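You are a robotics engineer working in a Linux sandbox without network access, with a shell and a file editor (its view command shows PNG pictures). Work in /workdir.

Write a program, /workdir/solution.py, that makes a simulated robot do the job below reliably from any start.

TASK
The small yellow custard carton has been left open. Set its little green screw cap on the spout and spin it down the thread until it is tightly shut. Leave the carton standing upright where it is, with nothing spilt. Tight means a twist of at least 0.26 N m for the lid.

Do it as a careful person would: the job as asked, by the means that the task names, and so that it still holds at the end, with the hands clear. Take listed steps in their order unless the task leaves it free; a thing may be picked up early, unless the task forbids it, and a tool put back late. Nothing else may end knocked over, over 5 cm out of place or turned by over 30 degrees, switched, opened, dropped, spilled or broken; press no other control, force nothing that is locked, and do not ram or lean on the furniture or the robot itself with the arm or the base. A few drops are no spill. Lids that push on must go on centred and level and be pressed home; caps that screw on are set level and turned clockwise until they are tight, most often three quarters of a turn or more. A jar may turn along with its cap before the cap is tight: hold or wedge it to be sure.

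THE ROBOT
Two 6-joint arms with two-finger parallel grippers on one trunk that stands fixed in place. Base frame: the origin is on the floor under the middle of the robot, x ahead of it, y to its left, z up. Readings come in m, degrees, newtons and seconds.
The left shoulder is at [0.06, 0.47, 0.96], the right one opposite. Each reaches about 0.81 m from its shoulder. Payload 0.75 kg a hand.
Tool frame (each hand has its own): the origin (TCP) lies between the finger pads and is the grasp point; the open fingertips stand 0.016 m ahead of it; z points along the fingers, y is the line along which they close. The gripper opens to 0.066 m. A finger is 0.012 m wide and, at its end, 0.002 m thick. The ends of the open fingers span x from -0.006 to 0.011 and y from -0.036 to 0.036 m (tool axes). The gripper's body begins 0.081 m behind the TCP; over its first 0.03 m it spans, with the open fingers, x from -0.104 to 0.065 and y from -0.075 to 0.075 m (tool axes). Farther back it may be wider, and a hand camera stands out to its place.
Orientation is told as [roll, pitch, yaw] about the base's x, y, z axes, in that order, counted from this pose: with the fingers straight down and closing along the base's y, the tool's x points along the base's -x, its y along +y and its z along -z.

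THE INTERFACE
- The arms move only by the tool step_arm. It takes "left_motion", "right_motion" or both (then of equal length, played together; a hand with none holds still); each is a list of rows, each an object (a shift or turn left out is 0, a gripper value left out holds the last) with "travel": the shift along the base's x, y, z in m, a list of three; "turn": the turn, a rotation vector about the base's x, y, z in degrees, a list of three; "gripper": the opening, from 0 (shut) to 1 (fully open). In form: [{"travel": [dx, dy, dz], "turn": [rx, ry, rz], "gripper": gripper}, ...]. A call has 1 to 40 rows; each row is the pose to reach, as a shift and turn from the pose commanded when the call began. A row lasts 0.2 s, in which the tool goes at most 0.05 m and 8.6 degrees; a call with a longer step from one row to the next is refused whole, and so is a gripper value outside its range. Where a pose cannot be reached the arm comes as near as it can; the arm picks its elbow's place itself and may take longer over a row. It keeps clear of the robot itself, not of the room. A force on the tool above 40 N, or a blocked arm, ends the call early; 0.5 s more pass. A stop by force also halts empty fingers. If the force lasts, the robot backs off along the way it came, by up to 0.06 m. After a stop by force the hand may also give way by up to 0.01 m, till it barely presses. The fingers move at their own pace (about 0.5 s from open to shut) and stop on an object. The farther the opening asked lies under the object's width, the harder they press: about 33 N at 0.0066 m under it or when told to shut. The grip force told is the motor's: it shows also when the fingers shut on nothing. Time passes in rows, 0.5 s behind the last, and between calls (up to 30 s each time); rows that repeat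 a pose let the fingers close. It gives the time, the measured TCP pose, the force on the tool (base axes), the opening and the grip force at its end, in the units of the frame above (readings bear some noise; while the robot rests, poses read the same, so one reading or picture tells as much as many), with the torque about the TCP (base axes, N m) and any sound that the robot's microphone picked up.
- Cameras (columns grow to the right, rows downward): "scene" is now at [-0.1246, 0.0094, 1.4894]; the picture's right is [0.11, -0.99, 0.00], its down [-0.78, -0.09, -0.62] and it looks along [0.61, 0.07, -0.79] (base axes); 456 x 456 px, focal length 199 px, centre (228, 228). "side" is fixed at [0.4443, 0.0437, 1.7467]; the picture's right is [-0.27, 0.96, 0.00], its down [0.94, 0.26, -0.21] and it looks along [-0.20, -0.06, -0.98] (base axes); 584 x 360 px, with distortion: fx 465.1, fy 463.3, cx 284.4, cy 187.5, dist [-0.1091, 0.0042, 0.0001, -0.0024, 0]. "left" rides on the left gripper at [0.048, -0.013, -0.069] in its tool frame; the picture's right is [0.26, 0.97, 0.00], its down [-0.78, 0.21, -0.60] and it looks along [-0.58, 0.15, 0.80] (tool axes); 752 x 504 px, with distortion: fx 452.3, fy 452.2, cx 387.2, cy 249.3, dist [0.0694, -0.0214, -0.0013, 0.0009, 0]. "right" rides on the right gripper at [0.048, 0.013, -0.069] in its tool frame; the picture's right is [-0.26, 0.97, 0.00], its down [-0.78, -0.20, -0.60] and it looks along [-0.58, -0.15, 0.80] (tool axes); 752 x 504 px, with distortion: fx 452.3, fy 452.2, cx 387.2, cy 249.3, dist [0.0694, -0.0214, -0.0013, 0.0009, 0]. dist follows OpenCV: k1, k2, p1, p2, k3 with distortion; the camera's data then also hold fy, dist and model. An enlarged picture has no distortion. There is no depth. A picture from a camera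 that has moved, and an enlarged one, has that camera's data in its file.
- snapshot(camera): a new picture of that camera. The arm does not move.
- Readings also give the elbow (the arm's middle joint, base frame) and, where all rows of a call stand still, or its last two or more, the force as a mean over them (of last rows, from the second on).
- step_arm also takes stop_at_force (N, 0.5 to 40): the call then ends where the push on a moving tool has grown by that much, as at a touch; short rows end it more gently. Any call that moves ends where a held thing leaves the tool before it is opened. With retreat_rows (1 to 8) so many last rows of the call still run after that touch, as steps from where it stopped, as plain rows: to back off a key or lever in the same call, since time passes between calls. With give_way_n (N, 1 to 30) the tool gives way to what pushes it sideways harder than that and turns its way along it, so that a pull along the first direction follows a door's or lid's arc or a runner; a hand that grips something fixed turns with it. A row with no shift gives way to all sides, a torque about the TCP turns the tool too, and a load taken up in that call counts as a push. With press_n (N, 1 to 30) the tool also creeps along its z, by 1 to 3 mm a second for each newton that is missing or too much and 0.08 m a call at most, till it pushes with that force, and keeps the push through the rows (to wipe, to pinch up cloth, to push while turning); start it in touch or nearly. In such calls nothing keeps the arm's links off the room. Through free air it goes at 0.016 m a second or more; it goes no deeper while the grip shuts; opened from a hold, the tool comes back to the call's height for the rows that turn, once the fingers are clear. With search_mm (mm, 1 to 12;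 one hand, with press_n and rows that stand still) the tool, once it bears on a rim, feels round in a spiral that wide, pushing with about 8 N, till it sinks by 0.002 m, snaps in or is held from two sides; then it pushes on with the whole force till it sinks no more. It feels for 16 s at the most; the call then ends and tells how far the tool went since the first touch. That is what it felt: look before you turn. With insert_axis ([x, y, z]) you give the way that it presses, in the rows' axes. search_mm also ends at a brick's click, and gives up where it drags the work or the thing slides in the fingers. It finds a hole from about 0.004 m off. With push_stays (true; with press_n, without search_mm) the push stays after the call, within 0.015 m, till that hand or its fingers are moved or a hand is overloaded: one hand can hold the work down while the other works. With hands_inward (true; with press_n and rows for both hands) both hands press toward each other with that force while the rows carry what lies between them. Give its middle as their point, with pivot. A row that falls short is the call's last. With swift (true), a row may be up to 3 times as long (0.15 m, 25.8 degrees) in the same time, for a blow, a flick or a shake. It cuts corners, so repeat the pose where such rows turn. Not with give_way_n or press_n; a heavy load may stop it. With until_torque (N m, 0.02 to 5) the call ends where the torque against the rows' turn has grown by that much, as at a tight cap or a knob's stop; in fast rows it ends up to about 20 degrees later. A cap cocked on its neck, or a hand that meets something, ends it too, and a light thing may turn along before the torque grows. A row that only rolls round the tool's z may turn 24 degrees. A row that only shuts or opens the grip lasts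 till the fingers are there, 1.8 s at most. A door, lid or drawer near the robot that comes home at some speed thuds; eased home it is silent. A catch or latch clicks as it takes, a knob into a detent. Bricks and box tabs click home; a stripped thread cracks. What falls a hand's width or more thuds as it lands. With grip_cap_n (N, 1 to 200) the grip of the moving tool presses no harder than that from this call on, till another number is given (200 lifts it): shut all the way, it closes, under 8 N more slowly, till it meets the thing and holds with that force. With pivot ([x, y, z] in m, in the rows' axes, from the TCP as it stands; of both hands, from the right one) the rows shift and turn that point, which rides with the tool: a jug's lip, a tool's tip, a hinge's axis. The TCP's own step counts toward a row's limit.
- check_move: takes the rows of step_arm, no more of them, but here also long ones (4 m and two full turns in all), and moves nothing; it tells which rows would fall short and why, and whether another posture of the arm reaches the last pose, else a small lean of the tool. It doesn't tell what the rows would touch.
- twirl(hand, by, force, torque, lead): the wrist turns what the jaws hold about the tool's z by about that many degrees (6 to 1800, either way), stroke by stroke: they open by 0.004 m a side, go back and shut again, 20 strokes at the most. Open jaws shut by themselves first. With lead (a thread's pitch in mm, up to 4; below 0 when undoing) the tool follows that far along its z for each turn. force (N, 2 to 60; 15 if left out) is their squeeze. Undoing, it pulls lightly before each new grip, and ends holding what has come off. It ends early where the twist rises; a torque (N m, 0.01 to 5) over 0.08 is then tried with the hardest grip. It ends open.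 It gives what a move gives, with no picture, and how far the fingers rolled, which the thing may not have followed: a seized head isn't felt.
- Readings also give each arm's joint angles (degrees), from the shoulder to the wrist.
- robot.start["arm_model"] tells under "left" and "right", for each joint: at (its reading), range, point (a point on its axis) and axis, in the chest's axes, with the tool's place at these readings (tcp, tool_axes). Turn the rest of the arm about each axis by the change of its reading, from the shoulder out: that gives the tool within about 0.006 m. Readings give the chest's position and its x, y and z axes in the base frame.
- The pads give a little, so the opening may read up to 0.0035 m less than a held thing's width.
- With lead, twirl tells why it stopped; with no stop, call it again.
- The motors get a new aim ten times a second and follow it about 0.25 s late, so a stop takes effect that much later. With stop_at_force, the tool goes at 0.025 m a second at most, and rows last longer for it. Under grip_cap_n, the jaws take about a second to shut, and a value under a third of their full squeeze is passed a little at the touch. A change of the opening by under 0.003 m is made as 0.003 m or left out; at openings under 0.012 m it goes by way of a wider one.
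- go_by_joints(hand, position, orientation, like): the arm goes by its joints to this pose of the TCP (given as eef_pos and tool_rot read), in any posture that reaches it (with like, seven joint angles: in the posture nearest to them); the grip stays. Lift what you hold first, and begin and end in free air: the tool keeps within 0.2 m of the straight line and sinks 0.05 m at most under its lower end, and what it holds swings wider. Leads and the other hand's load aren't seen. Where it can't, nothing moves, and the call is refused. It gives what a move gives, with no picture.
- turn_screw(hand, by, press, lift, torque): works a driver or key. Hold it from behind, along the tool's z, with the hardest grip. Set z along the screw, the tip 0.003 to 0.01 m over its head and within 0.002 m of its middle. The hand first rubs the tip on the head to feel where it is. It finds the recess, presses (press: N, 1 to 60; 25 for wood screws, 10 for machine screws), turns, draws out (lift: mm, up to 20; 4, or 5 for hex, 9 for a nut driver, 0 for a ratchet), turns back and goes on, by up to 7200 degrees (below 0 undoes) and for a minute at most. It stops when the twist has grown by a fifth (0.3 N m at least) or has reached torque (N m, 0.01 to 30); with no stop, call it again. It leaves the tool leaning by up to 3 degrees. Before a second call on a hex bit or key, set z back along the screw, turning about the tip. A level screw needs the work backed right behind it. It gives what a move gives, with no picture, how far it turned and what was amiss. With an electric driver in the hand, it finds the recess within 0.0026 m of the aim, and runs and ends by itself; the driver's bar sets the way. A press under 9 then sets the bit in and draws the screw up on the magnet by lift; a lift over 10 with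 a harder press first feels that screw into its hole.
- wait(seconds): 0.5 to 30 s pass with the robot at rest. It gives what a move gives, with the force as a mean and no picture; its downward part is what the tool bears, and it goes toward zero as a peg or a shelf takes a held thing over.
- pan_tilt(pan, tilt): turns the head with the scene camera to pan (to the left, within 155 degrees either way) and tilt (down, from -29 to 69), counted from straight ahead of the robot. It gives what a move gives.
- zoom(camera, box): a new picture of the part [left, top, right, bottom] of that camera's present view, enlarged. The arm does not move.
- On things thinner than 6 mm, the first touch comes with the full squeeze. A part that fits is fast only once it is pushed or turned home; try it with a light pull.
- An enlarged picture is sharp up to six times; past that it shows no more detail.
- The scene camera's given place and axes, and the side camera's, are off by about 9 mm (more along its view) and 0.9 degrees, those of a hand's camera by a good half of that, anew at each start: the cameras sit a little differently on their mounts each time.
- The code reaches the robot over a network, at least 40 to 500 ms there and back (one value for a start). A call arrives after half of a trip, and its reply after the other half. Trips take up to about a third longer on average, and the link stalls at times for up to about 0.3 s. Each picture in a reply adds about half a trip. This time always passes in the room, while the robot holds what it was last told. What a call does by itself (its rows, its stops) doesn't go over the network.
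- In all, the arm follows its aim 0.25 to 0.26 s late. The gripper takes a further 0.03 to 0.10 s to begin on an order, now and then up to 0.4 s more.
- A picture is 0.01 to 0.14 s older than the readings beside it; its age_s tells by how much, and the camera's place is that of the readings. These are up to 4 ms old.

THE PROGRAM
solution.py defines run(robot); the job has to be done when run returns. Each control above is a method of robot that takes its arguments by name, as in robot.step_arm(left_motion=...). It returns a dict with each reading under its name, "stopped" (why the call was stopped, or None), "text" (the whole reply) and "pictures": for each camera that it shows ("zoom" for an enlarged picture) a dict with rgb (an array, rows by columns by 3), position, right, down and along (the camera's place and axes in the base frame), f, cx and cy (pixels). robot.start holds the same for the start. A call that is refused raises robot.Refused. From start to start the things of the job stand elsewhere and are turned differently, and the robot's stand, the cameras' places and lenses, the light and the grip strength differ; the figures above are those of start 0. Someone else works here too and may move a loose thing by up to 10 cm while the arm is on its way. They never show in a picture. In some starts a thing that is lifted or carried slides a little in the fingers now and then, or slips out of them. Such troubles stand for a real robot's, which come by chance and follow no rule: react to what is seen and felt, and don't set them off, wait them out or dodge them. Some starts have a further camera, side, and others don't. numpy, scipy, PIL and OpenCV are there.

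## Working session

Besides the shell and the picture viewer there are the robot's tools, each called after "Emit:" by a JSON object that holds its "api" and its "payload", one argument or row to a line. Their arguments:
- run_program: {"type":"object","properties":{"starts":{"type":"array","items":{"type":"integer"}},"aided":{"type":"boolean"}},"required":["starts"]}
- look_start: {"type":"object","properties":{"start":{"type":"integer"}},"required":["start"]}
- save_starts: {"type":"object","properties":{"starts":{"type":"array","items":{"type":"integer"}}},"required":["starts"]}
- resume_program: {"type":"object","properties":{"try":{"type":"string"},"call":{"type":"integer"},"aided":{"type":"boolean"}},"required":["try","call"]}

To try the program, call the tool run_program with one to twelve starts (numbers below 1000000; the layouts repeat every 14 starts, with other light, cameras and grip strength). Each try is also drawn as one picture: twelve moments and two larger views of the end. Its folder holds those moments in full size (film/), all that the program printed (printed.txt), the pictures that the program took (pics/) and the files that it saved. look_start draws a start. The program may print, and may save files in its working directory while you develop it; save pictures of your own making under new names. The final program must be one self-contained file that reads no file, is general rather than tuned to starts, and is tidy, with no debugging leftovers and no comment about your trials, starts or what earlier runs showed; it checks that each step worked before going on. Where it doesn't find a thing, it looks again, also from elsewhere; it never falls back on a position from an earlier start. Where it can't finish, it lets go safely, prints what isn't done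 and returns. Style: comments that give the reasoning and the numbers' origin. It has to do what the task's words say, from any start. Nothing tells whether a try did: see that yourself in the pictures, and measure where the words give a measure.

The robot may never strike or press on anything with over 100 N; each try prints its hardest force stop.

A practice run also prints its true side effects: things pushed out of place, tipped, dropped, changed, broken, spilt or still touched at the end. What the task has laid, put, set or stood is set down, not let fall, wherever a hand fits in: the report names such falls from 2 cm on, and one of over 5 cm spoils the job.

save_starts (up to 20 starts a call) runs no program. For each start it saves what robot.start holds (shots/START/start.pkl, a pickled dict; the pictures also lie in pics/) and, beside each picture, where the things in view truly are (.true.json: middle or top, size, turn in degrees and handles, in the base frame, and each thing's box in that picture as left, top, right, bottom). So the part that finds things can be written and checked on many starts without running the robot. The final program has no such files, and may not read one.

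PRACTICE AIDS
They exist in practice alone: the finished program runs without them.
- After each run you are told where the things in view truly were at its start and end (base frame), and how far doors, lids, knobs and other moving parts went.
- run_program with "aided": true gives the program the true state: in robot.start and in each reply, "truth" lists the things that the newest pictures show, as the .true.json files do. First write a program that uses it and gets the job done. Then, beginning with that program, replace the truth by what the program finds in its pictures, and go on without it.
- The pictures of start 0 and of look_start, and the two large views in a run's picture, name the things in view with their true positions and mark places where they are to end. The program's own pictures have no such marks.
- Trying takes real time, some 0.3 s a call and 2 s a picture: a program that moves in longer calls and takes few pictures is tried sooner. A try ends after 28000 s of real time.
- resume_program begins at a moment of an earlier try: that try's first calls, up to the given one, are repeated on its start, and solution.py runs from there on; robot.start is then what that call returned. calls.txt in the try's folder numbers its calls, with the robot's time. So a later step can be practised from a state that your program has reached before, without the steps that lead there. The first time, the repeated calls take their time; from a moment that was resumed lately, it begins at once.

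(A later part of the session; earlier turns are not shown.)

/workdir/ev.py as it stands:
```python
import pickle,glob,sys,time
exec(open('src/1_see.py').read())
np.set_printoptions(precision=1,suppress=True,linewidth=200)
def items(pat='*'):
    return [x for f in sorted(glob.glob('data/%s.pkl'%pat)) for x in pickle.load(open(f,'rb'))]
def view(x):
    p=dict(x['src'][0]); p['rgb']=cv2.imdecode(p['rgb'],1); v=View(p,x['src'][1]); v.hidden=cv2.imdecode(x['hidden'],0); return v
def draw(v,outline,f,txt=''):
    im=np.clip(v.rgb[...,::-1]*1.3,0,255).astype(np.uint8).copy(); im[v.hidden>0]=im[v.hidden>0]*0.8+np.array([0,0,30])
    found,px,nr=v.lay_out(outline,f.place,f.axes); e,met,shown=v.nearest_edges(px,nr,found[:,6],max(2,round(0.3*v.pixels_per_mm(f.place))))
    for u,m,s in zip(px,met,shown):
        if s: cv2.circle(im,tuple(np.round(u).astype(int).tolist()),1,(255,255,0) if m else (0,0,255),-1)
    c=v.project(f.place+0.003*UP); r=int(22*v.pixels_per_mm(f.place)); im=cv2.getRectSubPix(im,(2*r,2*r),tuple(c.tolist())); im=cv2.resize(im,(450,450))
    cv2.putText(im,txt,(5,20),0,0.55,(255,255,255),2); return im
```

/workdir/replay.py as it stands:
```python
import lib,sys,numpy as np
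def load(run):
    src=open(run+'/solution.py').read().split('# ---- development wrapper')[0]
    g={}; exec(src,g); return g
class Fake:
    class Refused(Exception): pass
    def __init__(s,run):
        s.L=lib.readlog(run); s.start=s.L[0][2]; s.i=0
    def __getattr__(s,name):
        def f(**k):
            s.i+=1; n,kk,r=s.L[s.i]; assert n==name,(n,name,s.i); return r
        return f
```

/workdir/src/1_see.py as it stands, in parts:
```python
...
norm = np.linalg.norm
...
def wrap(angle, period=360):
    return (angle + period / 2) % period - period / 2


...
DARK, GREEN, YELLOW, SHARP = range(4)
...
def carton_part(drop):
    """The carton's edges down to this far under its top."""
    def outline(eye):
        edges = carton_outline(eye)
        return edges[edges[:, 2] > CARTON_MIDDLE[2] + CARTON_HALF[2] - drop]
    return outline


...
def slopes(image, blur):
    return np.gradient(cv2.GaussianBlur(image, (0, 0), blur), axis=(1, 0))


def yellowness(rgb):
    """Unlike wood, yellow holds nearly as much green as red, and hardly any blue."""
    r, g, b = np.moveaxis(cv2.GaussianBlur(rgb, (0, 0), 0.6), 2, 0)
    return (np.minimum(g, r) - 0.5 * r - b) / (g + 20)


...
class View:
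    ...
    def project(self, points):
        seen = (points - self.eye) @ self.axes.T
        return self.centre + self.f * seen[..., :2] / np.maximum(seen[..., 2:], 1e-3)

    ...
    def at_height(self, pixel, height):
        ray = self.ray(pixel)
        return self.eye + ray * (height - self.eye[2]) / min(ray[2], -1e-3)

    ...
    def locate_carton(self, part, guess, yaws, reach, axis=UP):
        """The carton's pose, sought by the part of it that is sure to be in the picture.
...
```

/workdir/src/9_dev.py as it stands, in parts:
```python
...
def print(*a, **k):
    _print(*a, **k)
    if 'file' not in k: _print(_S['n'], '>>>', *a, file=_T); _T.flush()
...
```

View /workdir/v/a.png

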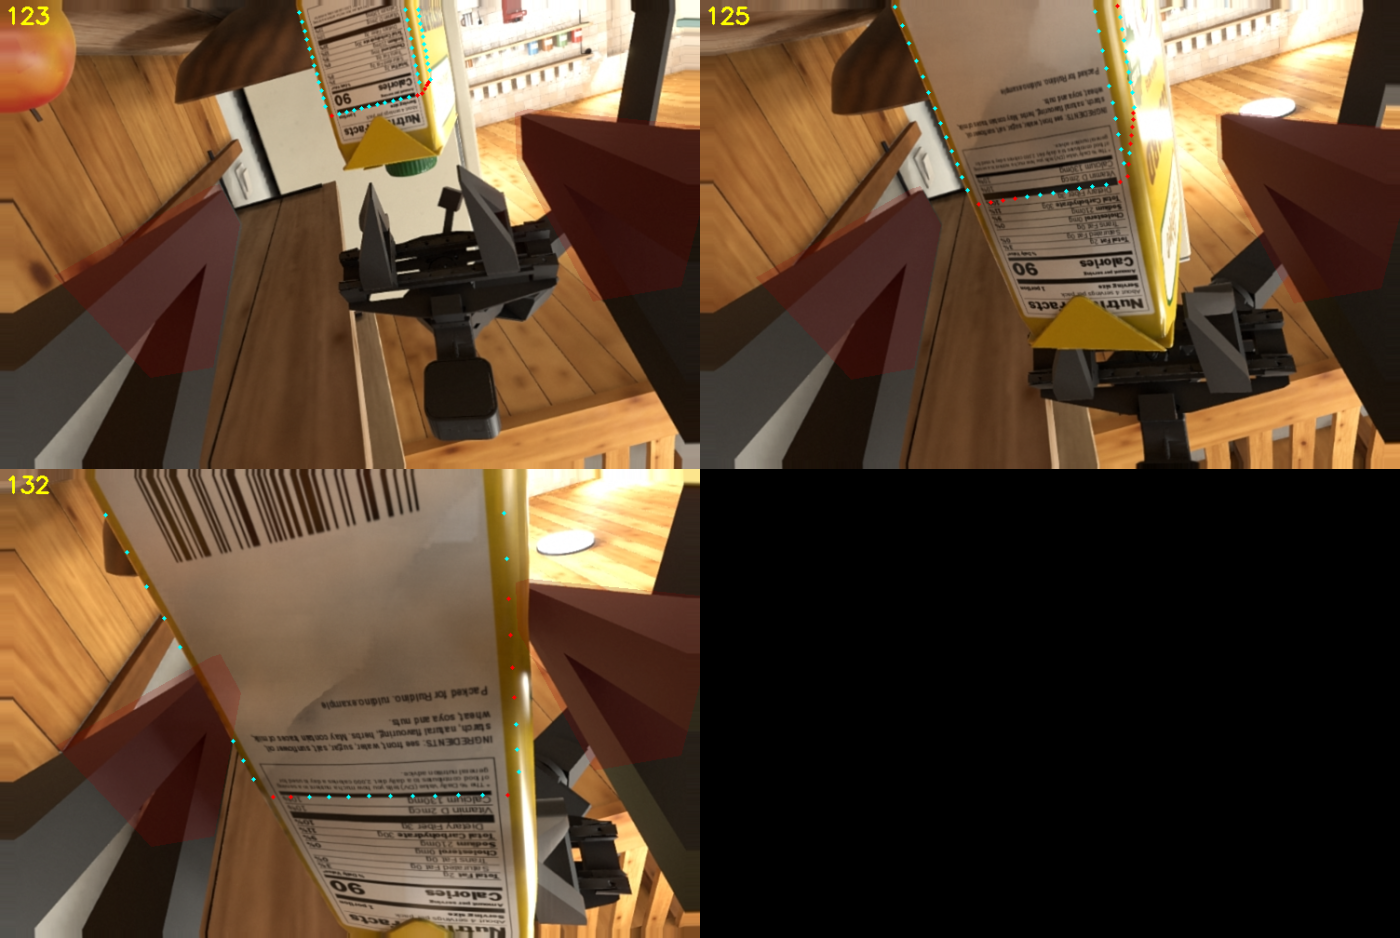

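```bash
cd /workdir && for s in 380049 990050; do echo $s; cat runs/027_start$s/printed.txt; awk '/hold_carton/{f=1} f' runs/027_start$s/trace.txt | grep -E 'turn_cap|follow|grip|>>>|cap_outline' | cut -c1-150 | tail -42; done
```

```text
380049
The cap sits 4.5 mm deep on the spout.
The cap is 7.4 mm deep and takes a twist of 0.23 N m.
The cap is 7.5 mm deep and takes a twist of 0.24 N m.
The cap is 7.5 mm deep and takes a twist of 0.62 N m.
The carton is tightly shut.
95   R grip [ 293.8 -424.1 1128.6] [20 26  1] gap 66.0 eff [-0.  -0.1 -2.3  0.   0.3] -0.00 tz -0.05 
107   R grip [ 434.4  156.2 1000.2] [62 87 34] gap 48.8 eff [ 0.1  0.4 -0.4 -0.1  0.1] -0.03 tz -0.11 
109 == turn_cap -4.0 -74.0 35
117     cap_outline q0.96 [ 435.5  176.  1013.2] [ 2.4 -1.2]   
118   L grip [ 432.9  175.5 1031.5] [-4 32  1] gap 26.4 eff [ 0.4 -0.1 -0.4 -0.1  0.3] -0.03 tz -0.13 
119   L follow [ 433.5  174.4 1032.7] [-68  33  -5] gap 26.4 eff [-0.6  4.6  0.6  0.4  0.8] 0.05 tz 0.44 
120   L follow [ 433.3  174.3 1032.6] [-68  33  -4] gap 26.4 eff [-0.3 -1.4 -1.  -0.1  0.5] -0.03 tz 0.24 
121   L grip [ 433.7  175.6 1032.1] [-68  33  -4] gap 46.2 eff [ 0.3 -0.2 -0.4 -0.1 -0.3] -0.05 tz -0.10 
124 >>> The cap is 7.4 mm deep and takes a twist of 0.23 N m.
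124 == turn_cap -4.0 -74.0 35
132     cap_outline q0.96 [ 435.1  176.7 1012.5] [ 2.4 -1.3]   
133   L grip [ 431.9  176.8 1031.4] [-4 33  1] gap 26.1 eff [-0.2 -1.   0.2 -0.   0.1] 0.07 tz -0.13 
134   L follow [ 430.8  169.9 1032.6] [-70  35  -6] gap 25.1 eff [-2.6  4.1  0.5  0.1  0.5] -0.20 tz 0.47 
135   L follow [ 431.   169.7 1032.4] [-70  35  -6] gap 25.1 eff [ 0.1  0.   3.  -0.3 -0.5] -0.37 tz -0.01 
136   L grip [ 431.   171.8 1031.2] [-72  34  -5] gap 45.9 eff [-0.2 -0.8 -1.   0.1  0.2] -0.01 tz 0.13 
139 >>> The cap is 7.5 mm deep and takes a twist of 0.24 N m.
139 == turn_cap -4.0 -74.0 35
149     cap_outline q0.94 [ 432.2  178.1 1012. ] [ 2.1 -1.5]   
150   L grip [ 429.7  177.9 1032.4] [-4 33  1] gap 26.1 eff [-0.1  2.1 -0.4  0.1  0.3] 0.02 tz -0.08 
151   L follow [ 429.6  174.4 1033.1] [-69  35  -6] gap 26.4 eff [-2.2  2.5 -0.5  0.1  0.9] -0.38 tz 0.84 
152   L follow [ 429.7  174.3 1032.9] [-70  35  -6] gap 26.4 eff [-0.2  1.6  1.7 -0.1 -0.2] -0.45 tz 0.31 
153   L grip [ 429.5  176.2 1031.3] [-72  34  -4] gap 46.5 eff [ 0.1 -0.5 -1.2 -0.1  0.4] -0.09 tz 0.23 
156 >>> The cap is 7.5 mm deep and takes a twist of 0.62 N m.
157   R grip [ 432.6  157.1 1000. ] [60 87 36] gap 66.0 eff [-0.1  0.4  0.6  0.1  0.2] 0.10 tz -0.19 
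160 == turn_cap -36.0 -4.0 35
174     cap_outline q0.94 [ 429.7  176.  1011.2] [ 1.  -1.4]   
175   L grip [ 428.4  176.7 1030.8] [-37  34   1] gap 26.1 eff [ 0.3  0.8 -0.2 -0.1  0.1] -0.05 tz 0.02 
176   L follow [ 432.3  171.2 1031.5] [-6 34  3] gap 26.1 eff [-0.1  4.1 -0.8 -0.2  0.4] -0.05 tz -0.23 
177   L follow [ 432.6  171.4 1031.4] [-5 34  3] gap 26.1 eff [-0.5 -0.3 -1.7  0.1 -0. ] 0.03 tz 0.03 
178   L grip [ 433.2  172.  1032.2] [-5 34  3] gap 46.2 eff [-0.  -2.3 -1.8  0.1  0.3] 0.06 tz -0.19 
183 >>> The carton is tightly shut.
990050
The cap sits 4.7 mm deep on the spout.
The cap is 5.2 mm deep and takes a twist of 0.00 N m.
The cap is 5.8 mm deep and takes a twist of 0.00 N m.
The cap is 6.5 mm deep and takes a twist of 0.01 N m.
The cap is 7.0 mm deep and takes a twist of 0.00 N m.
The cap is 7.6 mm deep and takes a twist of 0.45 N m.
The cap is 7.6 mm deep and takes a twist of 0.00 N m.
The cap is 7.6 mm deep and takes a twist of 0.55 N m.
The carton is tightly shut.
90   L follow [ 404.3   50.5 1031.6] [-115   34   -1] gap 26.3 eff [-0.6  5.7  1.   0.2  0.6] 0.11 tz 0.26 
91   L follow [ 404.4   50.2 1031.7] [-115   33   -1] gap 26.3 eff [ 0.4 -0.1 -0.1 -0.2 -0.3] 0.02 tz -0.21 
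92   L grip [ 405.3   51.2 1031.2] [-115   32   -1] gap 46.3 eff [-0.1 -1.  -1.1 -0.1 -0.1] -0.02 tz -0.03 
95 >>> The cap is 5.8 mm deep and takes a twist of 0.00 N m.
95 == turn_cap -61.0 -116.0 35
103     cap_outline q0.96 [ 404.9   49.6 1014.9] [-0.9 -1.4]   
104   L grip [ 403.6   50.4 1034.4] [-62  34   2] gap 26.3 eff [-0.1  0.9  0.2  0.1  0.2] 0.07 tz 0.01 
105   L follow [ 404.6   51.5 1030.2] [-114   34   -2] gap 26.3 eff [-0.7  5.   0.6  0.1  0.6] 0.09 tz 0.28 
106   L follow [ 404.6   51.3 1030.3] [-114   34   -2] gap 26.3 eff [-0.3  1.2 -0.1 -0.2 -0.1] 0.07 tz -0.14 
107   L grip [ 406.6   52.1 1033.5] [-114   33   -1] gap 46.3 eff [-0.1 -0.2 -1.6 -0.1  0.4] -0.04 tz 0.24 
110 >>> The cap is 6.5 mm deep and takes a twist of 0.01 N m.
110 == turn_cap -61.0 -116.0 35
118     cap_outline q0.94 [ 405.    49.5 1014.5] [-0.7 -1.3]   
119   L grip [ 403.1   51.7 1033.8] [-62  34   2] gap 26.3 eff [-0.3 -0.2  0.8  0.1 -0.1] 0.06 tz -0.02 
120   L follow [ 405.6   51.8 1029.7] [-114   34   -2] gap 26.3 eff [-0.6  6.4  1.3  0.2  0.6] 0.06 tz 0.27 
121   L follow [ 405.9   51.6 1029.9] [-114   34   -2] gap 26.3 eff [-0.4 -2.2 -2.7 -0.3  0.1] -0.04 tz 0.06 
122   L grip [ 408.2   51.7 1031.5] [-115   33   -1] gap 46.3 eff [ 0.2 -1.2 -2.2 -0.1  0.4] 0.06 tz 0.18 
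125 >>> The cap is 7.0 mm deep and takes a twist of 0.00 N m.
125 == turn_cap -61.0 -116.0 35
134     cap_outline q0.94 [ 405.9   49.6 1013.8] [-0.5 -1.5]   
135   L grip [ 405.    50.8 1033.3] [-62  34   2] gap 26.0 eff [-0.2 -0.2  0.9  0.2 -0.2] 0.11 tz -0.04 
136   L follow [ 406.8   50.5 1029.4] [-111   34   -3] gap 26.3 eff [-0.4  6.3  1.3  0.1  0.8] -0.34 tz 0.72 
137   L follow [ 406.8   50.2 1029.4] [-112   33   -3] gap 26.3 eff [-0.4 -1.4 -1.3 -0.2 -0. ] -0.41 tz 0.30 
138   L grip [ 408.4   50.5 1030.4] [-114   33   -2] gap 46.3 eff [ 0.2 -1.4  0.4 -0.1 -0.4] -0.04 tz -0.19 
141 >>> The cap is 7.6 mm deep and takes a twist of 0.45 N m.
141 == turn_cap -61.0 -116.0 35
149     cap_outline q0.97 [ 406.5   49.3 1013.3] [-0.4 -1.7]   
150   L grip [ 404.8   50.7 1033.4] [-62  34   2] gap 26.0 eff [-0.1 -0.7  0.5  0.1  0. ] 0.02 tz 0.01 
151   L follow [ 400.9   44.7 1028.1] [-112   34   -4] gap 24.2 eff [-2.7  5.1  3.3  0.1 -0. ] -0.33 tz 0.26 
152   L follow [ 400.5   44.6 1028.6] [-113   33   -3] gap 24.2 eff [-2.   1.1 -1.3 -0.2  0.5] -0.30 tz 0.49 
153   L grip [ 404.3   47.5 1029. ] [-114   32   -2] gap 46.3 eff [-0.3 -2.3 -1.9 -0.1  0.4] -0.01 tz 0.19 
156 >>> The cap is 7.6 mm deep and takes a twist of 0.00 N m.
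156 == turn_cap -61.0 -116.0 35
166     cap_outline q0.96 [ 405.5   49.6 1013.1] [-1.2 -1.5]   
170     cap_outline q0.97 [ 405.7   49.6 1013.2] [-1.2 -1.6]   
171   L grip [ 403.4   51.5 1032.6] [-62  34   3] gap 26.0 eff [-0.2 -0.   1.8  0.1 -0.5] 0.03 tz -0.01 
172   L follow [ 404.4   50.2 1026.2] [-113   33   -3] gap 26.3 eff [-1.9  4.6  0.5  0.2  0.8] -0.43 tz 0.79 
173   L follow [ 404.3   50.  1026.2] [-114   33   -2] gap 26.3 eff [-0.9  2.6  0.2 -0.1  0.5] -0.45 tz 0.65 
174   L grip [ 405.8   51.  1025.6] [-116   32   -1] gap 46.3 eff [ 0.2 -1.2 -0.5 -0.1 -0.3] -0.01 tz -0.14 
177 >>> The cap is 7.6 mm deep and takes a twist of 0.55 N m.
178   R grip [393.   45.7 995.5] [-48  85  43] gap 65.8 eff [-0.2  0.3 -0.5  0.1  0. ] 0.03 tz 0.05 
183 >>> The carton is tightly shut.
```

```bash
cd /workdir && cat collect.py; cat t_cp.py; ls data shots; cat build.sh; cat ed.py; nproc
```

```text
"""collect the inputs of the top-level fits from logged runs -> data/<run>.pkl"""
import sys,pickle,os,cv2,lib
from replay import *
from multiprocessing import Pool
def one(run):
    g=load('runs/'+run); F=Fake('runs/'+run); V=g['View']; out=[]; g['print']=lambda *a:None
    oi=V.__init__
    def init(self,p,shift=0.0):
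        oi(self,p,shift); p=dict(p); p['rgb']=cv2.imencode('.png',p['rgb'])[1]; self.src=(p,shift)
    V.__init__=init; st={'d':0}
    def wrap(name):
        ol=getattr(V,name)
        def lc(self,*args,**kw):
            st['d']+=1; r=ol(self,*args,**kw); st['d']-=1
            if st['d']: return r
            a,b=lib.thing(F.L[F.i][2],'lid'),lib.thing(F.L[F.i][2],'custard carton'); true=None
            if name=='locate_capped' and a and b and a['centre'][2]<1.0255:
                rel=a['yaw']-b['yaw']
                st['t']=st.get('t',0)+((st.get('rel',rel)-rel+180)%360-180); st['rel']=rel; true=4.6+st['t']/90
            f=r[0] if name=='locate_capped' else None if name=='carton_yaw' else r
            out.append(dict(run=run,call=F.i,name=name,src=self.src,hidden=cv2.imencode('.png',self.hidden)[1],args=[x.__name__ if callable(x) else x for x in args],
                q=f and f.quality,place=f and f.place,axes=f and f.axes,depth=r[1] if name=='locate_capped' else r if name=='carton_yaw' else None,true=true,carton=b,lid=a)); return r
        setattr(V,name,lc)
    for n in('locate','locate_capped','locate_carton','carton_yaw'): wrap(n)
    try: g['run'](F)
    except (IndexError,AssertionError): pass
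    pickle.dump(out,open('data/%s.pkl'%run,'wb')); return len(out)
if __name__=='__main__':
    os.makedirs('data',exist_ok=True)
    with Pool(2) as p: print(p.map(one,sys.argv[1:],1))
exec(open('ev.py').read())
from multiprocessing import Pool
X=pickle.load(open('data/x_capped.pk','rb'))+[x for x in items('025_start25') if x['name']=='locate_capped' and x['q']<0.3]+[x for x in items('020_start9') if x['name']=='locate_capped'][:12]
def f(i):
    x=X[i]; t=time.process_time(); fit,d=view(x).locate_capped(*x['args']); return fit.quality,d*1e3,time.process_time()-t,norm(fit.place-x['place'])*1e3
with Pool(2) as p: R=p.map(f,range(len(X)))
e=np.array([r[1]-x['true'] for r,x in zip(R,X) if x['true']]); print(len(e),np.percentile(e,[0,1,5,25,50,75,95,99,100]).round(2).tolist(),'time',np.mean([r[2] for r in R]),np.percentile([r[0] for r in R],[5,10,50]).round(2).tolist())
for r,x in zip(R,X):
    if not x['true'] or abs(r[1]-x['true'])>0.3 or r[0]<0.62: print(x['run'],x['call'],'q %.2f (%.2f) d %.1f'%(r[0],x['q'],r[1]),x['true'] and round(x['true'],1),'moved %.1f'%r[3])
data:
019_start2.pkl
020_start1.pkl
020_start10.pkl
020_start8.pkl
020_start9.pkl
025_start15.pkl
025_start17.pkl
025_start18.pkl
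025_start19.pkl
025_start20.pkl
025_start23.pkl
025_start24.pkl
025_start25.pkl
025_start26.pkl
026_start21.pkl
026_start27.pkl
026_start29.pkl
026_start30.pkl
026_start33.pkl
026_start36.pkl
026_start37.pkl
026_start38.pkl
026_start40.pkl
026_start41.pkl
moves_025.pk
x_capped.pk
x_spout.pk

shots:
0
1
10
11
12
13
14
15
16
17
18
19
2
3
4
5
6
7
8
9
#!/bin/bash
cd /workdir
if [ "$1" = final ]; then cat src/[1-4]_*.py > solution.py; else cat src/[1-4]_*.py src/9_dev.py > solution.py; fi
python3 -m py_compile solution.py && wc -l solution.py
def edit(p,pairs):
    s=open(p).read()
    for a,b in pairs:
        if isinstance(a,tuple): a=s[s.index(a[0]):s.index(a[1])]
        assert s.count(a)==1,(s.count(a),a); s=s.replace(a,b)
    open(p,'w').write(s)
2
```

```bash
cd /workdir && cat ev.py; time python3 collect.py $(cd runs; ls -d 027_* 025_start16 025_start21 025_start27 024_start14 024_start9)
```

```text
import pickle,glob,sys,time
exec(open('src/1_see.py').read())
np.set_printoptions(precision=1,suppress=True,linewidth=200)
def items(pat='*'):
    return [x for f in sorted(glob.glob('data/%s.pkl'%pat)) for x in pickle.load(open(f,'rb'))]
def view(x):
    p=dict(x['src'][0]); p['rgb']=cv2.imdecode(p['rgb'],1); v=View(p,x['src'][1]); v.hidden=cv2.imdecode(x['hidden'],0); return v
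def draw(v,outline,f,txt=''):
    im=np.clip(v.rgb[...,::-1]*1.3,0,255).astype(np.uint8).copy(); im[v.hidden>0]=im[v.hidden>0]*0.8+np.array([0,0,30])
    found,px,nr=v.lay_out(outline,f.place,f.axes); e,met,shown=v.nearest_edges(px,nr,found[:,6],max(2,round(0.3*v.pixels_per_mm(f.place))))
    for u,m,s in zip(px,met,shown):
        if s: cv2.circle(im,tuple(np.round(u).astype(int).tolist()),1,(255,255,0) if m else (0,0,255),-1)
    c=v.project(f.place+0.003*UP); r=int(22*v.pixels_per_mm(f.place)); im=cv2.getRectSubPix(im,(2*r,2*r),tuple(c.tolist())); im=cv2.resize(im,(450,450))
    cv2.putText(im,txt,(5,20),0,0.55,(255,255,255),2); return im
[109, 146, 74, 139, 164, 100, 72, 135, 85, 78, 92, 85, 92, 109, 95]
real	5m34.850s
user	10m30.472s
sys	0m6.540s
```

```bash
cd /workdir && cat > t_ct.py <<'E'
exec(open('ev.py').read())
from multiprocessing import Pool
import os
if not os.path.exists('data/x_carton.pk'):
    pickle.dump([x for x in items('02[4-9]*') if x['name']=='locate_carton'],open('data/x_carton.pk','wb'))
X=pickle.load(open('data/x_carton.pk','rb'))
FL=[float(a) for a in sys.argv[1:]]
def f(i):
    x=X[i]; out=[]
    for fl in FL:
        v=view(x); v.edges[YELLOW]=slopes(-np.maximum(yellowness(v.rgb),fl),1.0)
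        a=list(x['args']); head=a[0]=='carton_outline'; a[0]=carton_outline if head else carton_part(0.04)
        fit=v.locate_carton(*a)
        if head: fit=fit._replace(place=v.at_height(v.project(fit.place),1.023))
        out.append(fit)
    return out
with Pool(2) as p: R=p.map(f,range(len(X)))
for head in (1,0):
  S=[(r,x) for r,x in zip(R,X) if (x['args'][0]=='carton_outline')==head]
  print(len(S))
  for j,fl in enumerate(FL): print(fl,np.percentile([r[j].quality for r,x in S],[0,5,25,50]).round(2).tolist())
  for r,x in S:
    if max(norm(a.place-r[0].place) for a in r)>0.005 or min(a.quality for a in r)<0.58 or max(abs(wrap(a.yaw-r[0].yaw,180)) for a in r)>8:
        print(x['run'],x['call'],*['| q%.2f %s y%.0f'%(a.quality,a.place*1e3,a.yaw) for a in r],x['carton'] and (np.array(x['carton']['centre'][:2])*1e3,x['carton']['yaw']))
E
time python3 t_ct.py -9 -0.2 -0.1 -0.03
```

```text
55
-9.0 [0.54, 0.59, 0.69, 0.75]
-0.2 [0.53, 0.53, 0.6, 0.65]
-0.1 [0.46, 0.48, 0.52, 0.57]
-0.03 [0.32, 0.41, 0.46, 0.48]
024_start14 6 | q0.78 [ 459.2   96.8 1023. ] y163 | q0.71 [ 458.7   96.7 1023. ] y164 | q0.60 [ 457.3   96.7 1023. ] y161 | q0.36 [ 458.8   93.2 1023. ] y165 (array([430.,  90.]), -17.0)
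025_start15 6 | q0.69 [ 559.6  -18.6 1023. ] y-1 | q0.73 [ 559.9  -16.5 1023. ] y-2 | q0.56 [ 557.1  -16.1 1023. ] y1 | q0.55 [ 556.6  -15.9 1023. ] y1 (array([527., -32.]), 173.0)
025_start16 6 | q0.63 [ 423.2  113.1 1023. ] y97 | q0.62 [ 423.2  111.7 1023. ] y92 | q0.55 [ 422.9  111.5 1023. ] y92 | q0.57 [ 421.4  112.9 1023. ] y96 (array([439., 100.]), 89.0)
025_start17 6 | q0.57 [ 437.7  117.9 1023. ] y108 | q0.58 [ 436.4  117.2 1023. ] y105 | q0.53 [ 441.6  119.  1023. ] y109 | q0.46 [ 440.2  119.7 1023. ] y109 (array([453., 124.]), -63.0)
025_start19 6 | q0.69 [ 441.6  170.5 1023. ] y125 | q0.65 [ 441.2  170.5 1023. ] y125 | q0.55 [ 442.8  171.3 1023. ] y125 | q0.49 [ 440.8  169.6 1023. ] y122 (array([437., 167.]), 127.0)
025_start20 6 | q0.82 [ 512.9   73.6 1023. ] y130 | q0.65 [ 512.3   73.7 1023. ] y130 | q0.57 [ 512.1   73.7 1023. ] y130 | q0.53 [ 511.8   73.8 1023. ] y129 (array([485.,  70.]), -48.0)
025_start21 6 | q0.69 [ 389.7  190.  1023. ] y-0 | q0.60 [ 389.4  189.8 1023. ] y0 | q0.59 [ 390.3  190.7 1023. ] y-4 | q0.52 [ 388.1  190.3 1023. ] y-4 (array([393., 188.]), -1.0)
025_start21 260 | q0.72 [ 390.6  198.2 1023. ] y157 | q0.54 [ 390.8  198.7 1023. ] y157 | q0.54 [ 389.3  197.7 1023. ] y155 | q0.49 [ 389.1  197.7 1023. ] y155 (array([393., 195.]), -21.0)
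025_start24 6 | q0.81 [ 445.8  126.3 1023. ] y60 | q0.65 [ 445.3  126.  1023. ] y60 | q0.53 [ 445.4  127.  1023. ] y61 | q0.51 [ 445.2  126.9 1023. ] y61 (array([448., 122.]), 57.0)
025_start24 31 | q0.81 [ 445.7  126.2 1023. ] y60 | q0.65 [ 445.4  126.  1023. ] y60 | q0.54 [ 445.4  127.  1023. ] y61 | q0.51 [ 445.2  126.9 1023. ] y61 (array([448., 122.]), 57.0)
025_start24 290 | q0.72 [ 443.4  133.2 1023. ] y50 | q0.63 [ 443.   133.3 1023. ] y49 | q0.50 [ 442.   132.7 1023. ] y51 | q0.42 [ 441.9  132.9 1023. ] y50 (array([444., 127.]), 50.0)
025_start25 6 | q0.73 [ 405.1  185.5 1023. ] y-4 | q0.67 [ 404.8  185.4 1023. ] y-4 | q0.57 [ 404.6  184.6 1023. ] y-3 | q0.48 [ 402.5  188.6 1023. ] y-1 (array([408., 185.]), -4.0)
025_start26 6 | q0.76 [ 398.4   71.5 1023. ] y166 | q0.70 [ 398.1   71.4 1023. ] y166 | q0.62 [ 396.2   71.6 1023. ] y163 | q0.56 [ 395.6   71.5 1023. ] y163 (array([405.,  54.]), -16.0)
025_start26 42 | q0.77 [ 397.7   71.1 1023. ] y166 | q0.69 [ 397.3   71.1 1023. ] y166 | q0.48 [ 395.6   69.8 1023. ] y168 | q0.42 [ 398.    68.9 1023. ] y167 (array([404.,  54.]), -16.0)
025_start27 6 | q0.75 [ 492.7  153.5 1023. ] y40 | q0.59 [ 490.9  153.2 1023. ] y38 | q0.52 [ 489.7  152.  1023. ] y42 | q0.46 [ 489.5  152.3 1023. ] y42 (array([528., 161.]), 40.0)
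026_start21 6 | q0.69 [ 389.8  190.  1023. ] y-0 | q0.61 [ 389.4  189.8 1023. ] y0 | q0.57 [ 388.6  190.4 1023. ] y-4 | q0.52 [ 388.2  190.3 1023. ] y-4 (array([393., 188.]), -1.0)
026_start27 6 | q0.75 [ 492.7  153.5 1023. ] y40 | q0.59 [ 490.9  153.2 1023. ] y38 | q0.52 [ 489.7  152.  1023. ] y42 | q0.47 [ 489.5  152.3 1023. ] y42 (array([528., 161.]), 40.0)
026_start30 6 | q0.71 [ 425.6  108.7 1023. ] y94 | q0.72 [ 432.4  109.2 1023. ] y94 | q0.70 [ 432.5  108.6 1023. ] y90 | q0.53 [ 432.7  108.8 1023. ] y92 (array([439., 100.]), 89.0)
026_start33 6 | q0.58 [ 431.4  155.6 1023. ] y108 | q0.58 [ 431.1  155.6 1023. ] y108 | q0.56 [ 436.1  162.7 1023. ] y124 | q0.53 [ 435.9  162.7 1023. ] y123 (array([437., 167.]), 127.0)
026_start36 6 | q0.59 [ 416.   194.6 1023. ] y10 | q0.57 [ 415.6  195.5 1023. ] y11 | q0.52 [ 414.9  197.3 1023. ] y9 | q0.50 [ 414.7  197.4 1023. ] y10 (array([426., 192.]), -173.0)
026_start38 6 | q0.76 [ 439.   128.1 1023. ] y59 | q0.62 [ 438.8  127.9 1023. ] y59 | q0.51 [ 437.   128.1 1023. ] y61 | q0.47 [ 436.4  128.  1023. ] y60 (array([448., 122.]), 57.0)
026_start38 30 | q0.76 [ 438.9  128.1 1023. ] y59 | q0.53 [ 437.2  128.  1023. ] y61 | q0.51 [ 436.7  128.  1023. ] y61 | q0.45 [ 436.4  127.9 1023. ] y61 (array([448., 122.]), 57.0)
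026_start38 41 | q0.76 [ 439.   128.1 1023. ] y59 | q0.53 [ 437.2  128.  1023. ] y61 | q0.51 [ 436.7  128.  1023. ] y61 | q0.46 [ 436.4  127.9 1023. ] y61 (array([448., 122.]), 57.0)
026_start38 52 | q0.75 [ 438.9  128.1 1023. ] y59 | q0.53 [ 437.2  128.  1023. ] y61 | q0.51 [ 436.7  128.  1023. ] y61 | q0.45 [ 436.4  127.9 1023. ] y61 (array([448., 122.]), 57.0)
026_start38 61 | q0.75 [ 438.9  128.1 1023. ] y59 | q0.55 [ 438.8  128.  1023. ] y59 | q0.53 [ 436.6  128.  1023. ] y61 | q0.46 [ 436.3  127.9 1023. ] y60 (array([448., 122.]), 57.0)
026_start38 72 | q0.75 [ 439.   128.1 1023. ] y59 | q0.56 [ 438.8  128.  1023. ] y59 | q0.52 [ 436.6  128.  1023. ] y61 | q0.46 [ 436.2  128.  1023. ] y60 (array([448., 122.]), 57.0)
026_start38 83 | q0.75 [ 439.   128.1 1023. ] y59 | q0.53 [ 437.2  128.  1023. ] y61 | q0.51 [ 436.7  128.  1023. ] y61 | q0.42 [ 436.5  128.  1023. ] y60 (array([448., 122.]), 57.0)
026_start40 6 | q0.73 [ 432.7   61.1 1023. ] y165 | q0.63 [ 432.4   60.9 1023. ] y165 | q0.62 [ 430.8   61.2 1023. ] y162 | q0.47 [ 430.3   61.  1023. ] y162 (array([405.,  54.]), -16.0)
026_start40 49 | q0.75 [ 432.8   61.9 1023. ] y164 | q0.67 [ 432.3   61.7 1023. ] y164 | q0.63 [ 430.1   61.5 1023. ] y162 | q0.32 [ 425.1   64.3 1023. ] y166 (array([405.,  55.]), -16.0)
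026_start41 6 | q0.76 [ 522.3  148.8 1023. ] y39 | q0.65 [ 521.6  149.4 1023. ] y38 | q0.50 [ 521.2  149.4 1023. ] y38 | q0.46 [ 520.9  148.  1023. ] y43 (array([528., 161.]), 40.0)
027_start1042 6 | q0.81 [ 495.7   56.8 1023. ] y130 | q0.67 [ 495.2   56.9 1023. ] y129 | q0.57 [ 495.   57. 1023.] y129 | q0.53 [ 494.8   57.  1023. ] y129 None
027_start2043 6 | q0.77 [ 534.6  154.  1023. ] y39 | q0.67 [ 532.6  153.8 1023. ] y38 | q0.57 [ 532.2  153.7 1023. ] y38 | q0.45 [ 513.8  134.3 1023. ] y15 None
027_start2043 57 | q0.75 [ 532.4  153.5 1023. ] y39 | q0.64 [ 531.9  153.6 1023. ] y39 | q0.48 [ 531.5  139.3 1023. ] y15 | q0.44 [ 531.1  138.3 1023. ] y14 None
027_start2043 84 | q0.67 [ 532.3  153.  1023. ] y44 | q0.65 [ 531.8  153.  1023. ] y44 | q0.46 [ 528.7  137.8 1023. ] y14 | q0.41 [ 529.8  138.6 1023. ] y15 None
027_start2043 111 | q0.65 [ 532.2  153.  1023. ] y45 | q0.65 [ 531.8  152.9 1023. ] y44 | q0.46 [ 529.6  137.9 1023. ] y14 | q0.41 [ 529.5  138.6 1023. ] y15 None
027_start2043 138 | q0.54 [ 532.5  152.9 1023. ] y45 | q0.66 [ 531.2  152.9 1023. ] y46 | q0.59 [ 530.6  152.8 1023. ] y45 | q0.39 [ 529.1  138.5 1023. ] y16 None
027_start3044 6 | q0.81 [ 497.1   78.2 1023. ] y131 | q0.62 [ 496.6   78.3 1023. ] y131 | q0.56 [ 496.3   78.4 1023. ] y130 | q0.50 [ 496.1   78.4 1023. ] y130 None
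027_start38 6 | q0.78 [ 439.   128.1 1023. ] y59 | q0.63 [ 438.8  127.9 1023. ] y59 | q0.51 [ 437.2  128.1 1023. ] y61 | q0.48 [ 436.4  127.9 1023. ] y60 None
027_start380049 6 | q0.69 [ 463.9  182.1 1023. ] y124 | q0.62 [ 463.1  181.9 1023. ] y124 | q0.57 [ 462.9  181.9 1023. ] y123 | q0.46 [ 462.4  181.  1023. ] y120 None
027_start4045 6 | q0.76 [ 516.1  150.9 1023. ] y38 | q0.65 [ 515.1  151.4 1023. ] y38 | q0.50 [ 514.8  151.4 1023. ] y37 | q0.43 [ 514.   149.8 1023. ] y42 None
027_start55046 6 | q0.69 [ 371.9   53.2 1023. ] y165 | q0.61 [ 371.6   53.  1023. ] y166 | q0.62 [ 372.    54.3 1023. ] y162 | q0.46 [ 371.3   57.2 1023. ] y167 None
027_start55046 38 | q0.69 [ 371.    53.6 1023. ] y165 | q0.59 [ 370.7   53.4 1023. ] y166 | q0.66 [ 371.    54.4 1023. ] y162 | q0.48 [ 370.8   54.1 1023. ] y163 None
027_start990050 6 | q0.79 [ 411.    67.5 1023. ] y165 | q0.72 [ 410.6   67.5 1023. ] y165 | q0.64 [ 408.5   67.5 1023. ] y162 | q0.50 [ 372.9   74.7 1023. ] y-0 None
027_start990050 40 | q0.81 [ 409.7   67.7 1023. ] y165 | q0.75 [ 409.3   67.6 1023. ] y165 | q0.67 [ 407.8   67.3 1023. ] y163 | q0.47 [ 371.6   74.6 1023. ] y-0 None
126
-9.0 [0.62, 0.71, 0.86, 0.91]
-0.2 [0.56, 0.66, 0.85, 0.9]
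-0.1 [0.14, 0.61, 0.8, 0.86]
-0.03 [0.18, 0.49, 0.66, 0.78]
024_start14 134 | q0.82 [ 423.7   97.8 1015.4] y110 | q0.83 [ 421.2  104.8 1018.1] y111 | q0.83 [ 421.5  108.1 1017.5] y110 | q0.59 [ 420.1  111.5 1019.7] y111 (array([430.,  96.]), -72.0)
024_start14 136 | q0.93 [ 425.   103.8 1016.3] y109 | q0.88 [ 425.9  105.3 1017.2] y106 | q0.88 [ 425.   108.9 1020.8] y106 | q0.79 [ 423.3  108.2 1020. ] y110 (array([430.,  96.]), -72.0)
024_start9 93 | q0.93 [ 550.4  127.4 1030.8] y88 | q0.92 [ 550.9  130.  1030.6] y88 | q0.87 [ 551.3  130.8 1030.7] y88 | q0.67 [548.3 127.5 982. ] y88 (array([540., 114.]), -91.0)
024_start9 127 | q0.95 [ 543.9  115.6 1025.9] y88 | q0.95 [ 544.1  116.6 1026. ] y88 | q0.79 [ 546.2  117.9 1026.5] y84 | q0.78 [ 547.5  121.4 1030.2] y85 (array([540., 114.]), -91.0)
024_start9 129 | q0.89 [ 543.6  114.9 1028.5] y88 | q0.89 [ 543.4  114.9 1028.4] y88 | q0.85 [ 543.5  114.8 1028.3] y88 | q0.80 [ 546.2  117.8 1033.1] y88 (array([540., 114.]), -91.0)
024_start9 160 | q0.95 [ 543.7  115.8 1026.2] y87 | q0.95 [ 544.   116.8 1026.2] y88 | q0.82 [ 546.1  120.3 1030.2] y86 | q0.78 [ 546.9  121.  1030.5] y86 (array([540., 114.]), -91.0)
024_start9 162 | q0.64 [ 543.6  128.1 1039.6] y88 | q0.92 [ 543.3  114.7 1028.5] y88 | q0.85 [ 543.   114.6 1028.2] y88 | q0.78 [ 546.9  118.1 1033.6] y87 (array([540., 114.]), -91.0)
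024_start9 189 | q0.95 [ 545.   116.3 1025.9] y85 | q0.92 [ 545.6  117.5 1026. ] y85 | q0.82 [ 545.7  117.6 1026.3] y85 | q0.80 [ 546.8  120.6 1030.1] y86 (array([540., 114.]), -91.0)
024_start9 191 | q0.97 [ 543.8  114.9 1028.4] y87 | q0.91 [ 543.6  115.  1028.3] y88 | q0.66 [ 545.9  116.9 1031.7] y87 | q0.82 [ 546.   117.3 1032.6] y88 (array([540., 114.]), -91.0)
024_start9 216 | q0.91 [ 546.4  114.4 1024.5] y85 | q0.92 [ 549.3  129.7 1029.5] y88 | q0.85 [ 549.5  130.1 1029.2] y88 | q0.52 [ 550.7  128.4 1029.8] y86 (array([540., 114.]), -92.0)
025_start15 83 | q0.91 [ 534.1  -20.3 1018.1] y163 | q0.87 [ 536.3  -20.2 1017.7] y163 | q0.43 [ 561.5  -25.  1025.3] y160 | q0.49 [ 551.5  -22.5 1023.6] y162 (array([525., -36.]), 160.0)
025_start15 85 | q0.87 [ 537.2  -24.6 1019.1] y161 | q0.90 [ 539.2  -24.4 1018.4] y162 | q0.88 [ 540.9  -24.2 1018.4] y163 | q0.71 [ 542.7  -23.9 1018.7] y164 (array([525., -36.]), 160.0)
025_start16 49 | q0.91 [ 468.5   81.4 1044.4] y84 | q0.91 [ 468.1   81.6 1044.5] y84 | q0.85 [ 467.6   82.2 1045. ] y85 | q0.60 [ 473.    91.9 1056.1] y86 (array([439., 101.]), 88.0)
025_start17 70 | q0.80 [ 456.2  143.  1039.8] y106 | q0.81 [ 456.1  143.9 1039.7] y106 | q0.59 [ 451.   126.1 1032.3] y112 | q0.63 [ 451.1  125.9 1032.5] y111 (array([448., 125.]), -72.0)
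025_start18 46 | q0.95 [ 473.6   89.8 1033. ] y96 | q0.89 [ 473.9   91.5 1033.1] y96 | q0.86 [ 474.1   91.7 1033.4] y96 | q0.82 [ 475.9   99.1 1033.5] y95 (array([472.,  87.]), -82.0)
025_start18 48 | q0.95 [ 474.2   86.4 1034.9] y99 | q0.95 [ 474.    86.6 1035. ] y100 | q0.84 [ 477.    93.1 1037.4] y98 | q0.88 [ 474.7   89.7 1037.9] y100 (array([472.,  87.]), -82.0)
025_start19 99 | q0.87 [ 431.1  182.5 1023.7] y99 | q0.86 [ 431.2  184.4 1023.2] y99 | q0.80 [ 431.2  185.  1023.1] y99 | q0.62 [ 431.6  191.8 1025.1] y100 (array([427., 170.]), 102.0)
025_start19 101 | q0.95 [ 427.5  172.1 1021.4] y102 | q0.95 [ 427.3  173.6 1021.6] y102 | q0.86 [ 427.3  178.8 1024.4] y104 | q0.82 [ 428.7  179.3 1025.2] y101 (array([427., 170.]), 102.0)
025_start19 103 | q0.86 [ 427.2  170.9 1024.4] y102 | q0.92 [ 427.4  171.2 1024.3] y101 | q0.89 [ 427.4  171.6 1024.4] y101 | q0.86 [ 430.7  178.4 1031.1] y100 (array([427., 170.]), 102.0)
025_start20 80 | q0.81 [ 467.3  103.6 1017.7] y109 | q0.86 [ 468.3  100.6 1013.9] y107 | q0.75 [ 468.4   99.7 1014.4] y107 | q0.50 [ 466.6   89.7 1014.6] y113 (array([476.,  74.]), -67.0)
025_start20 82 | q0.78 [ 472.8   94.6 1020.7] y109 | q0.75 [ 472.9   95.3 1020.6] y109 | q0.64 [ 473.4   89.  1004. ] y106 | q0.49 [ 474.9   99.6 1017.5] y107 (array([476.,  74.]), -67.0)
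025_start20 84 | q0.62 [ 473.1   86.  1026.9] y111 | q0.69 [ 472.6   86.4 1026.3] y112 | q0.62 [ 473.2   86.3 1026.9] y111 | q0.46 [ 470.7   81.7 1021.8] y115 (array([476.,  74.]), -67.0)
025_start21 134 | q0.84 [ 404.3  198.7 1028.8] y-85 | q0.84 [ 404.7  199.6 1029.4] y-85 | q0.82 [ 404.6  200.3 1029.9] y-85 | q0.53 [ 405.6  210.7 1034.6] y-84 (array([402., 196.]), -86.0)
025_start21 138 | q0.97 [ 404.8  198.4 1030.6] y-84 | q0.97 [ 405.1  198.6 1030.9] y-84 | q0.86 [ 404.5  198.9 1031. ] y-84 | q0.76 [ 407.7  205.5 1032.7] y-85 (array([402., 196.]), -86.0)
025_start23 69 | q0.91 [ 544.1  115.1 1027.4] y91 | q0.91 [ 544.2  115.6 1027.5] y91 | q0.94 [ 544.4  115.2 1027.4] y91 | q0.67 [ 547.1  118.7 1030.4] y90 (array([541., 114.]), -87.0)
025_start24 304 | q0.88 [ 450.9  126.3 1018.9] y47 | q0.93 [ 454.7  128.3 1017.6] y46 | q0.91 [ 456.4  129.4 1017.2] y46 | q0.86 [ 457.4  130.6 1017.4] y46 (array([444., 127.]), 50.0)
025_start24 306 | q0.90 [ 449.2  127.5 1020.7] y50 | q0.85 [ 456.   130.  1021.6] y48 | q0.86 [ 453.5  129.8 1021.6] y50 | q0.86 [ 454.3  130.3 1021.4] y50 (array([444., 127.]), 50.0)
025_start25 161 | q0.89 [ 425.6  186.5 1038.2] y93 | q0.85 [ 426.7  196.8 1040.5] y94 | q0.82 [ 426.7  196.1 1040.5] y94 | q0.29 [ 428.6  141.5 1023.1] y96 (array([408., 189.]), -86.0)
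026_start21 128 | q0.87 [ 406.5  199.9 1028.8] y-87 | q0.83 [ 406.6  201.5 1029. ] y-87 | q0.81 [ 404.6  202.3 1028.2] y-83 | q0.73 [ 405.7  206.5 1027.9] y-84 (array([402., 196.]), -83.0)
026_start21 132 | q0.97 [ 405.6  199.4 1030.3] y-82 | q0.97 [ 405.6  199.5 1030.3] y-82 | q0.89 [ 405.5  200.2 1030.4] y-82 | q0.84 [ 409.   206.9 1032.5] y-84 (array([402., 196.]), -83.0)
026_start27 42 | q0.90 [ 550.4  146.7 1029.4] y37 | q0.93 [ 551.2  147.  1029.1] y37 | q0.91 [ 559.5  151.5 1032.9] y39 | q0.84 [ 560.7  152.  1032.9] y39 (array([528., 161.]), 40.0)
026_start29 121 | q0.95 [ 532.3  -20.9 1013.9] y-27 | q0.96 [ 534.   -22.3 1014.2] y-27 | q0.89 [ 535.5  -23.3 1014.1] y-27 | q0.58 [ 565.4  -38.7 1024.6] y-30 (array([524., -33.]), 151.0)
026_start30 46 | q0.91 [ 467.    81.7 1044.4] y-96 | q0.91 [ 466.3   82.4 1044.9] y-95 | q0.85 [ 465.8   82.7 1045.2] y-95 | q0.62 [ 471.3   92.1 1053.7] y-96 (array([438., 101.]), 89.0)
026_start33 105 | q0.89 [ 432.5  174.2 1021.2] y-77 | q0.86 [ 433.   176.  1021.2] y-78 | q0.87 [ 433.2  176.2 1021.5] y-78 | q0.70 [ 433.6  181.7 1023.6] y-76 (array([429., 172.]), 105.0)
026_start33 107 | q0.71 [ 431.1  171.9 1022.7] y-77 | q0.66 [ 432.3  173.4 1023.3] y-78 | q0.79 [ 433.   173.9 1023.8] y-79 | q0.70 [ 434.2  177.8 1028.4] y-76 (array([429., 172.]), 105.0)
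026_start36 122 | q0.79 [ 426.7  193.7 1034.8] y-82 | q0.86 [ 438.2  221.2 1044.6] y-89 | q0.87 [ 438.2  221.7 1042.6] y-90 | q0.80 [ 438.3  221.7 1042.8] y-90 (array([428., 197.]), 96.0)
026_start36 124 | q0.68 [ 428.7  195.5 1034.7] y-83 | q0.56 [ 428.7  196.1 1035.3] y-83 | q0.61 [ 430.6  201.7 1037.2] y-80 | q0.62 [ 430.7  201.4 1037.3] y-80 (array([428., 197.]), 96.0)
026_start36 126 | q0.73 [ 430.7  195.7 1034.4] y-82 | q0.66 [ 431.1  196.3 1034.7] y-83 | q0.61 [ 431.2  196.3 1034.5] y-83 | q0.53 [ 432.7  197.7 1035.1] y-84 (array([428., 197.]), 96.0)
026_start37 72 | q0.94 [ 544.2  117.4 1027.4] y-91 | q0.94 [ 544.   117.7 1027.5] y-91 | q0.94 [ 544.1  117.8 1027.5] y-91 | q0.76 [ 548.2  122.1 1029.8] y-93 (array([540., 115.]), -89.0)
027_start1042 123 | q0.88 [478.  108.5 991.6] y-71 | q0.66 [ 473.7   96.6 1013.9] y-63 | q0.79 [ 477.7  110.7 1014.5] y-73 | q0.52 [ 476.1  102.8 1014.9] y-68 None
027_start1042 125 | q0.82 [481.6 102.8 971.3] y-72 | q0.76 [481.6  99.3 969.1] y-73 | q0.77 [ 483.1  107.2 1023.2] y-76 | q0.73 [ 483.1  107.3 1020.6] y-76 None
027_start1042 132 | q0.77 [479.2  92.1 965.2] y-69 | q0.73 [480.3  94.5 971. ] y-70 | q0.14 [471.5 111.5 972.3] y-72 | q0.18 [476.8 103.5 985.3] y-72 None
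027_start170048 52 | q0.94 [ 473.    86.1 1034.8] y-80 | q0.97 [ 472.9   86.5 1034.8] y-80 | q0.86 [ 477.1   92.7 1036.8] y-83 | q0.83 [ 475.1   90.  1037.5] y-81 None
027_start2043 102 | q0.86 [ 545.   151.8 1030.4] y39 | q0.78 [ 545.9  151.7 1030.2] y37 | q0.79 [ 544.7  152.6 1031.9] y40 | q0.53 [ 547.6  153.  1031.2] y38 None
027_start2043 152 | q0.85 [ 551.   149.4 1035.5] y40 | q0.84 [ 558.2  152.6 1034.8] y40 | q0.86 [ 560.2  153.5 1034.8] y40 | q0.85 [ 561.7  154.  1034.9] y39 None
027_start3044 96 | q0.71 [ 464.3   90.6 1015.4] y-66 | q0.65 [ 464.8   95.4 1014.9] y-67 | q0.62 [ 465.5   97.6 1015.2] y-69 | q0.47 [ 466.2   94.2 1016. ] y-69 None
027_start3044 98 | q0.75 [ 466.4   87.5 1018.6] y-66 | q0.62 [ 467.    88.5 1019.1] y-67 | q0.54 [ 466.1   88.3 1019.7] y-64 | q0.32 [ 465.   103.9 1027.4] y-63 None
027_start3044 100 | q0.75 [ 468.    86.6 1021.9] y-68 | q0.57 [ 467.8   87.6 1024.8] y-66 | q0.52 [ 467.3   85.9 1023.4] y-66 | q0.45 [ 467.8   90.6 1028.1] y-68 None
027_start380049 98 | q0.72 [ 430.8  176.4 1023.4] y-71 | q0.85 [ 436.3  195.3 1027. ] y-79 | q0.80 [ 436.3  195.1 1027.2] y-79 | q0.58 [ 431.6  179.2 1023.6] y-73 None
027_start380049 100 | q0.64 [ 430.1  170.3 1021. ] y-74 | q0.62 [ 429.4  174.1 1023.4] y-70 | q0.57 [ 429.5  174.  1023.5] y-70 | q0.54 [ 429.3  173.5 1023.4] y-69 None
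027_start4045 44 | q0.96 [ 549.   147.6 1029.8] y37 | q0.88 [ 555.2  153.  1033.7] y42 | q0.90 [ 556.1  153.5 1033.9] y41 | q0.81 [ 557.   153.8 1033.9] y41 None
027_start60047 127 | q0.98 [ 533.7  -23.2 1015. ] y-31 | q0.96 [ 533.3  -23.4 1016.1] y-31 | q0.88 [ 539.9  -26.6 1019.9] y-32 | q0.52 [ 539.6  -25.9 1020.2] y-31 None
real	2m13.564s
user	4m3.344s
sys	0m4.393s
```

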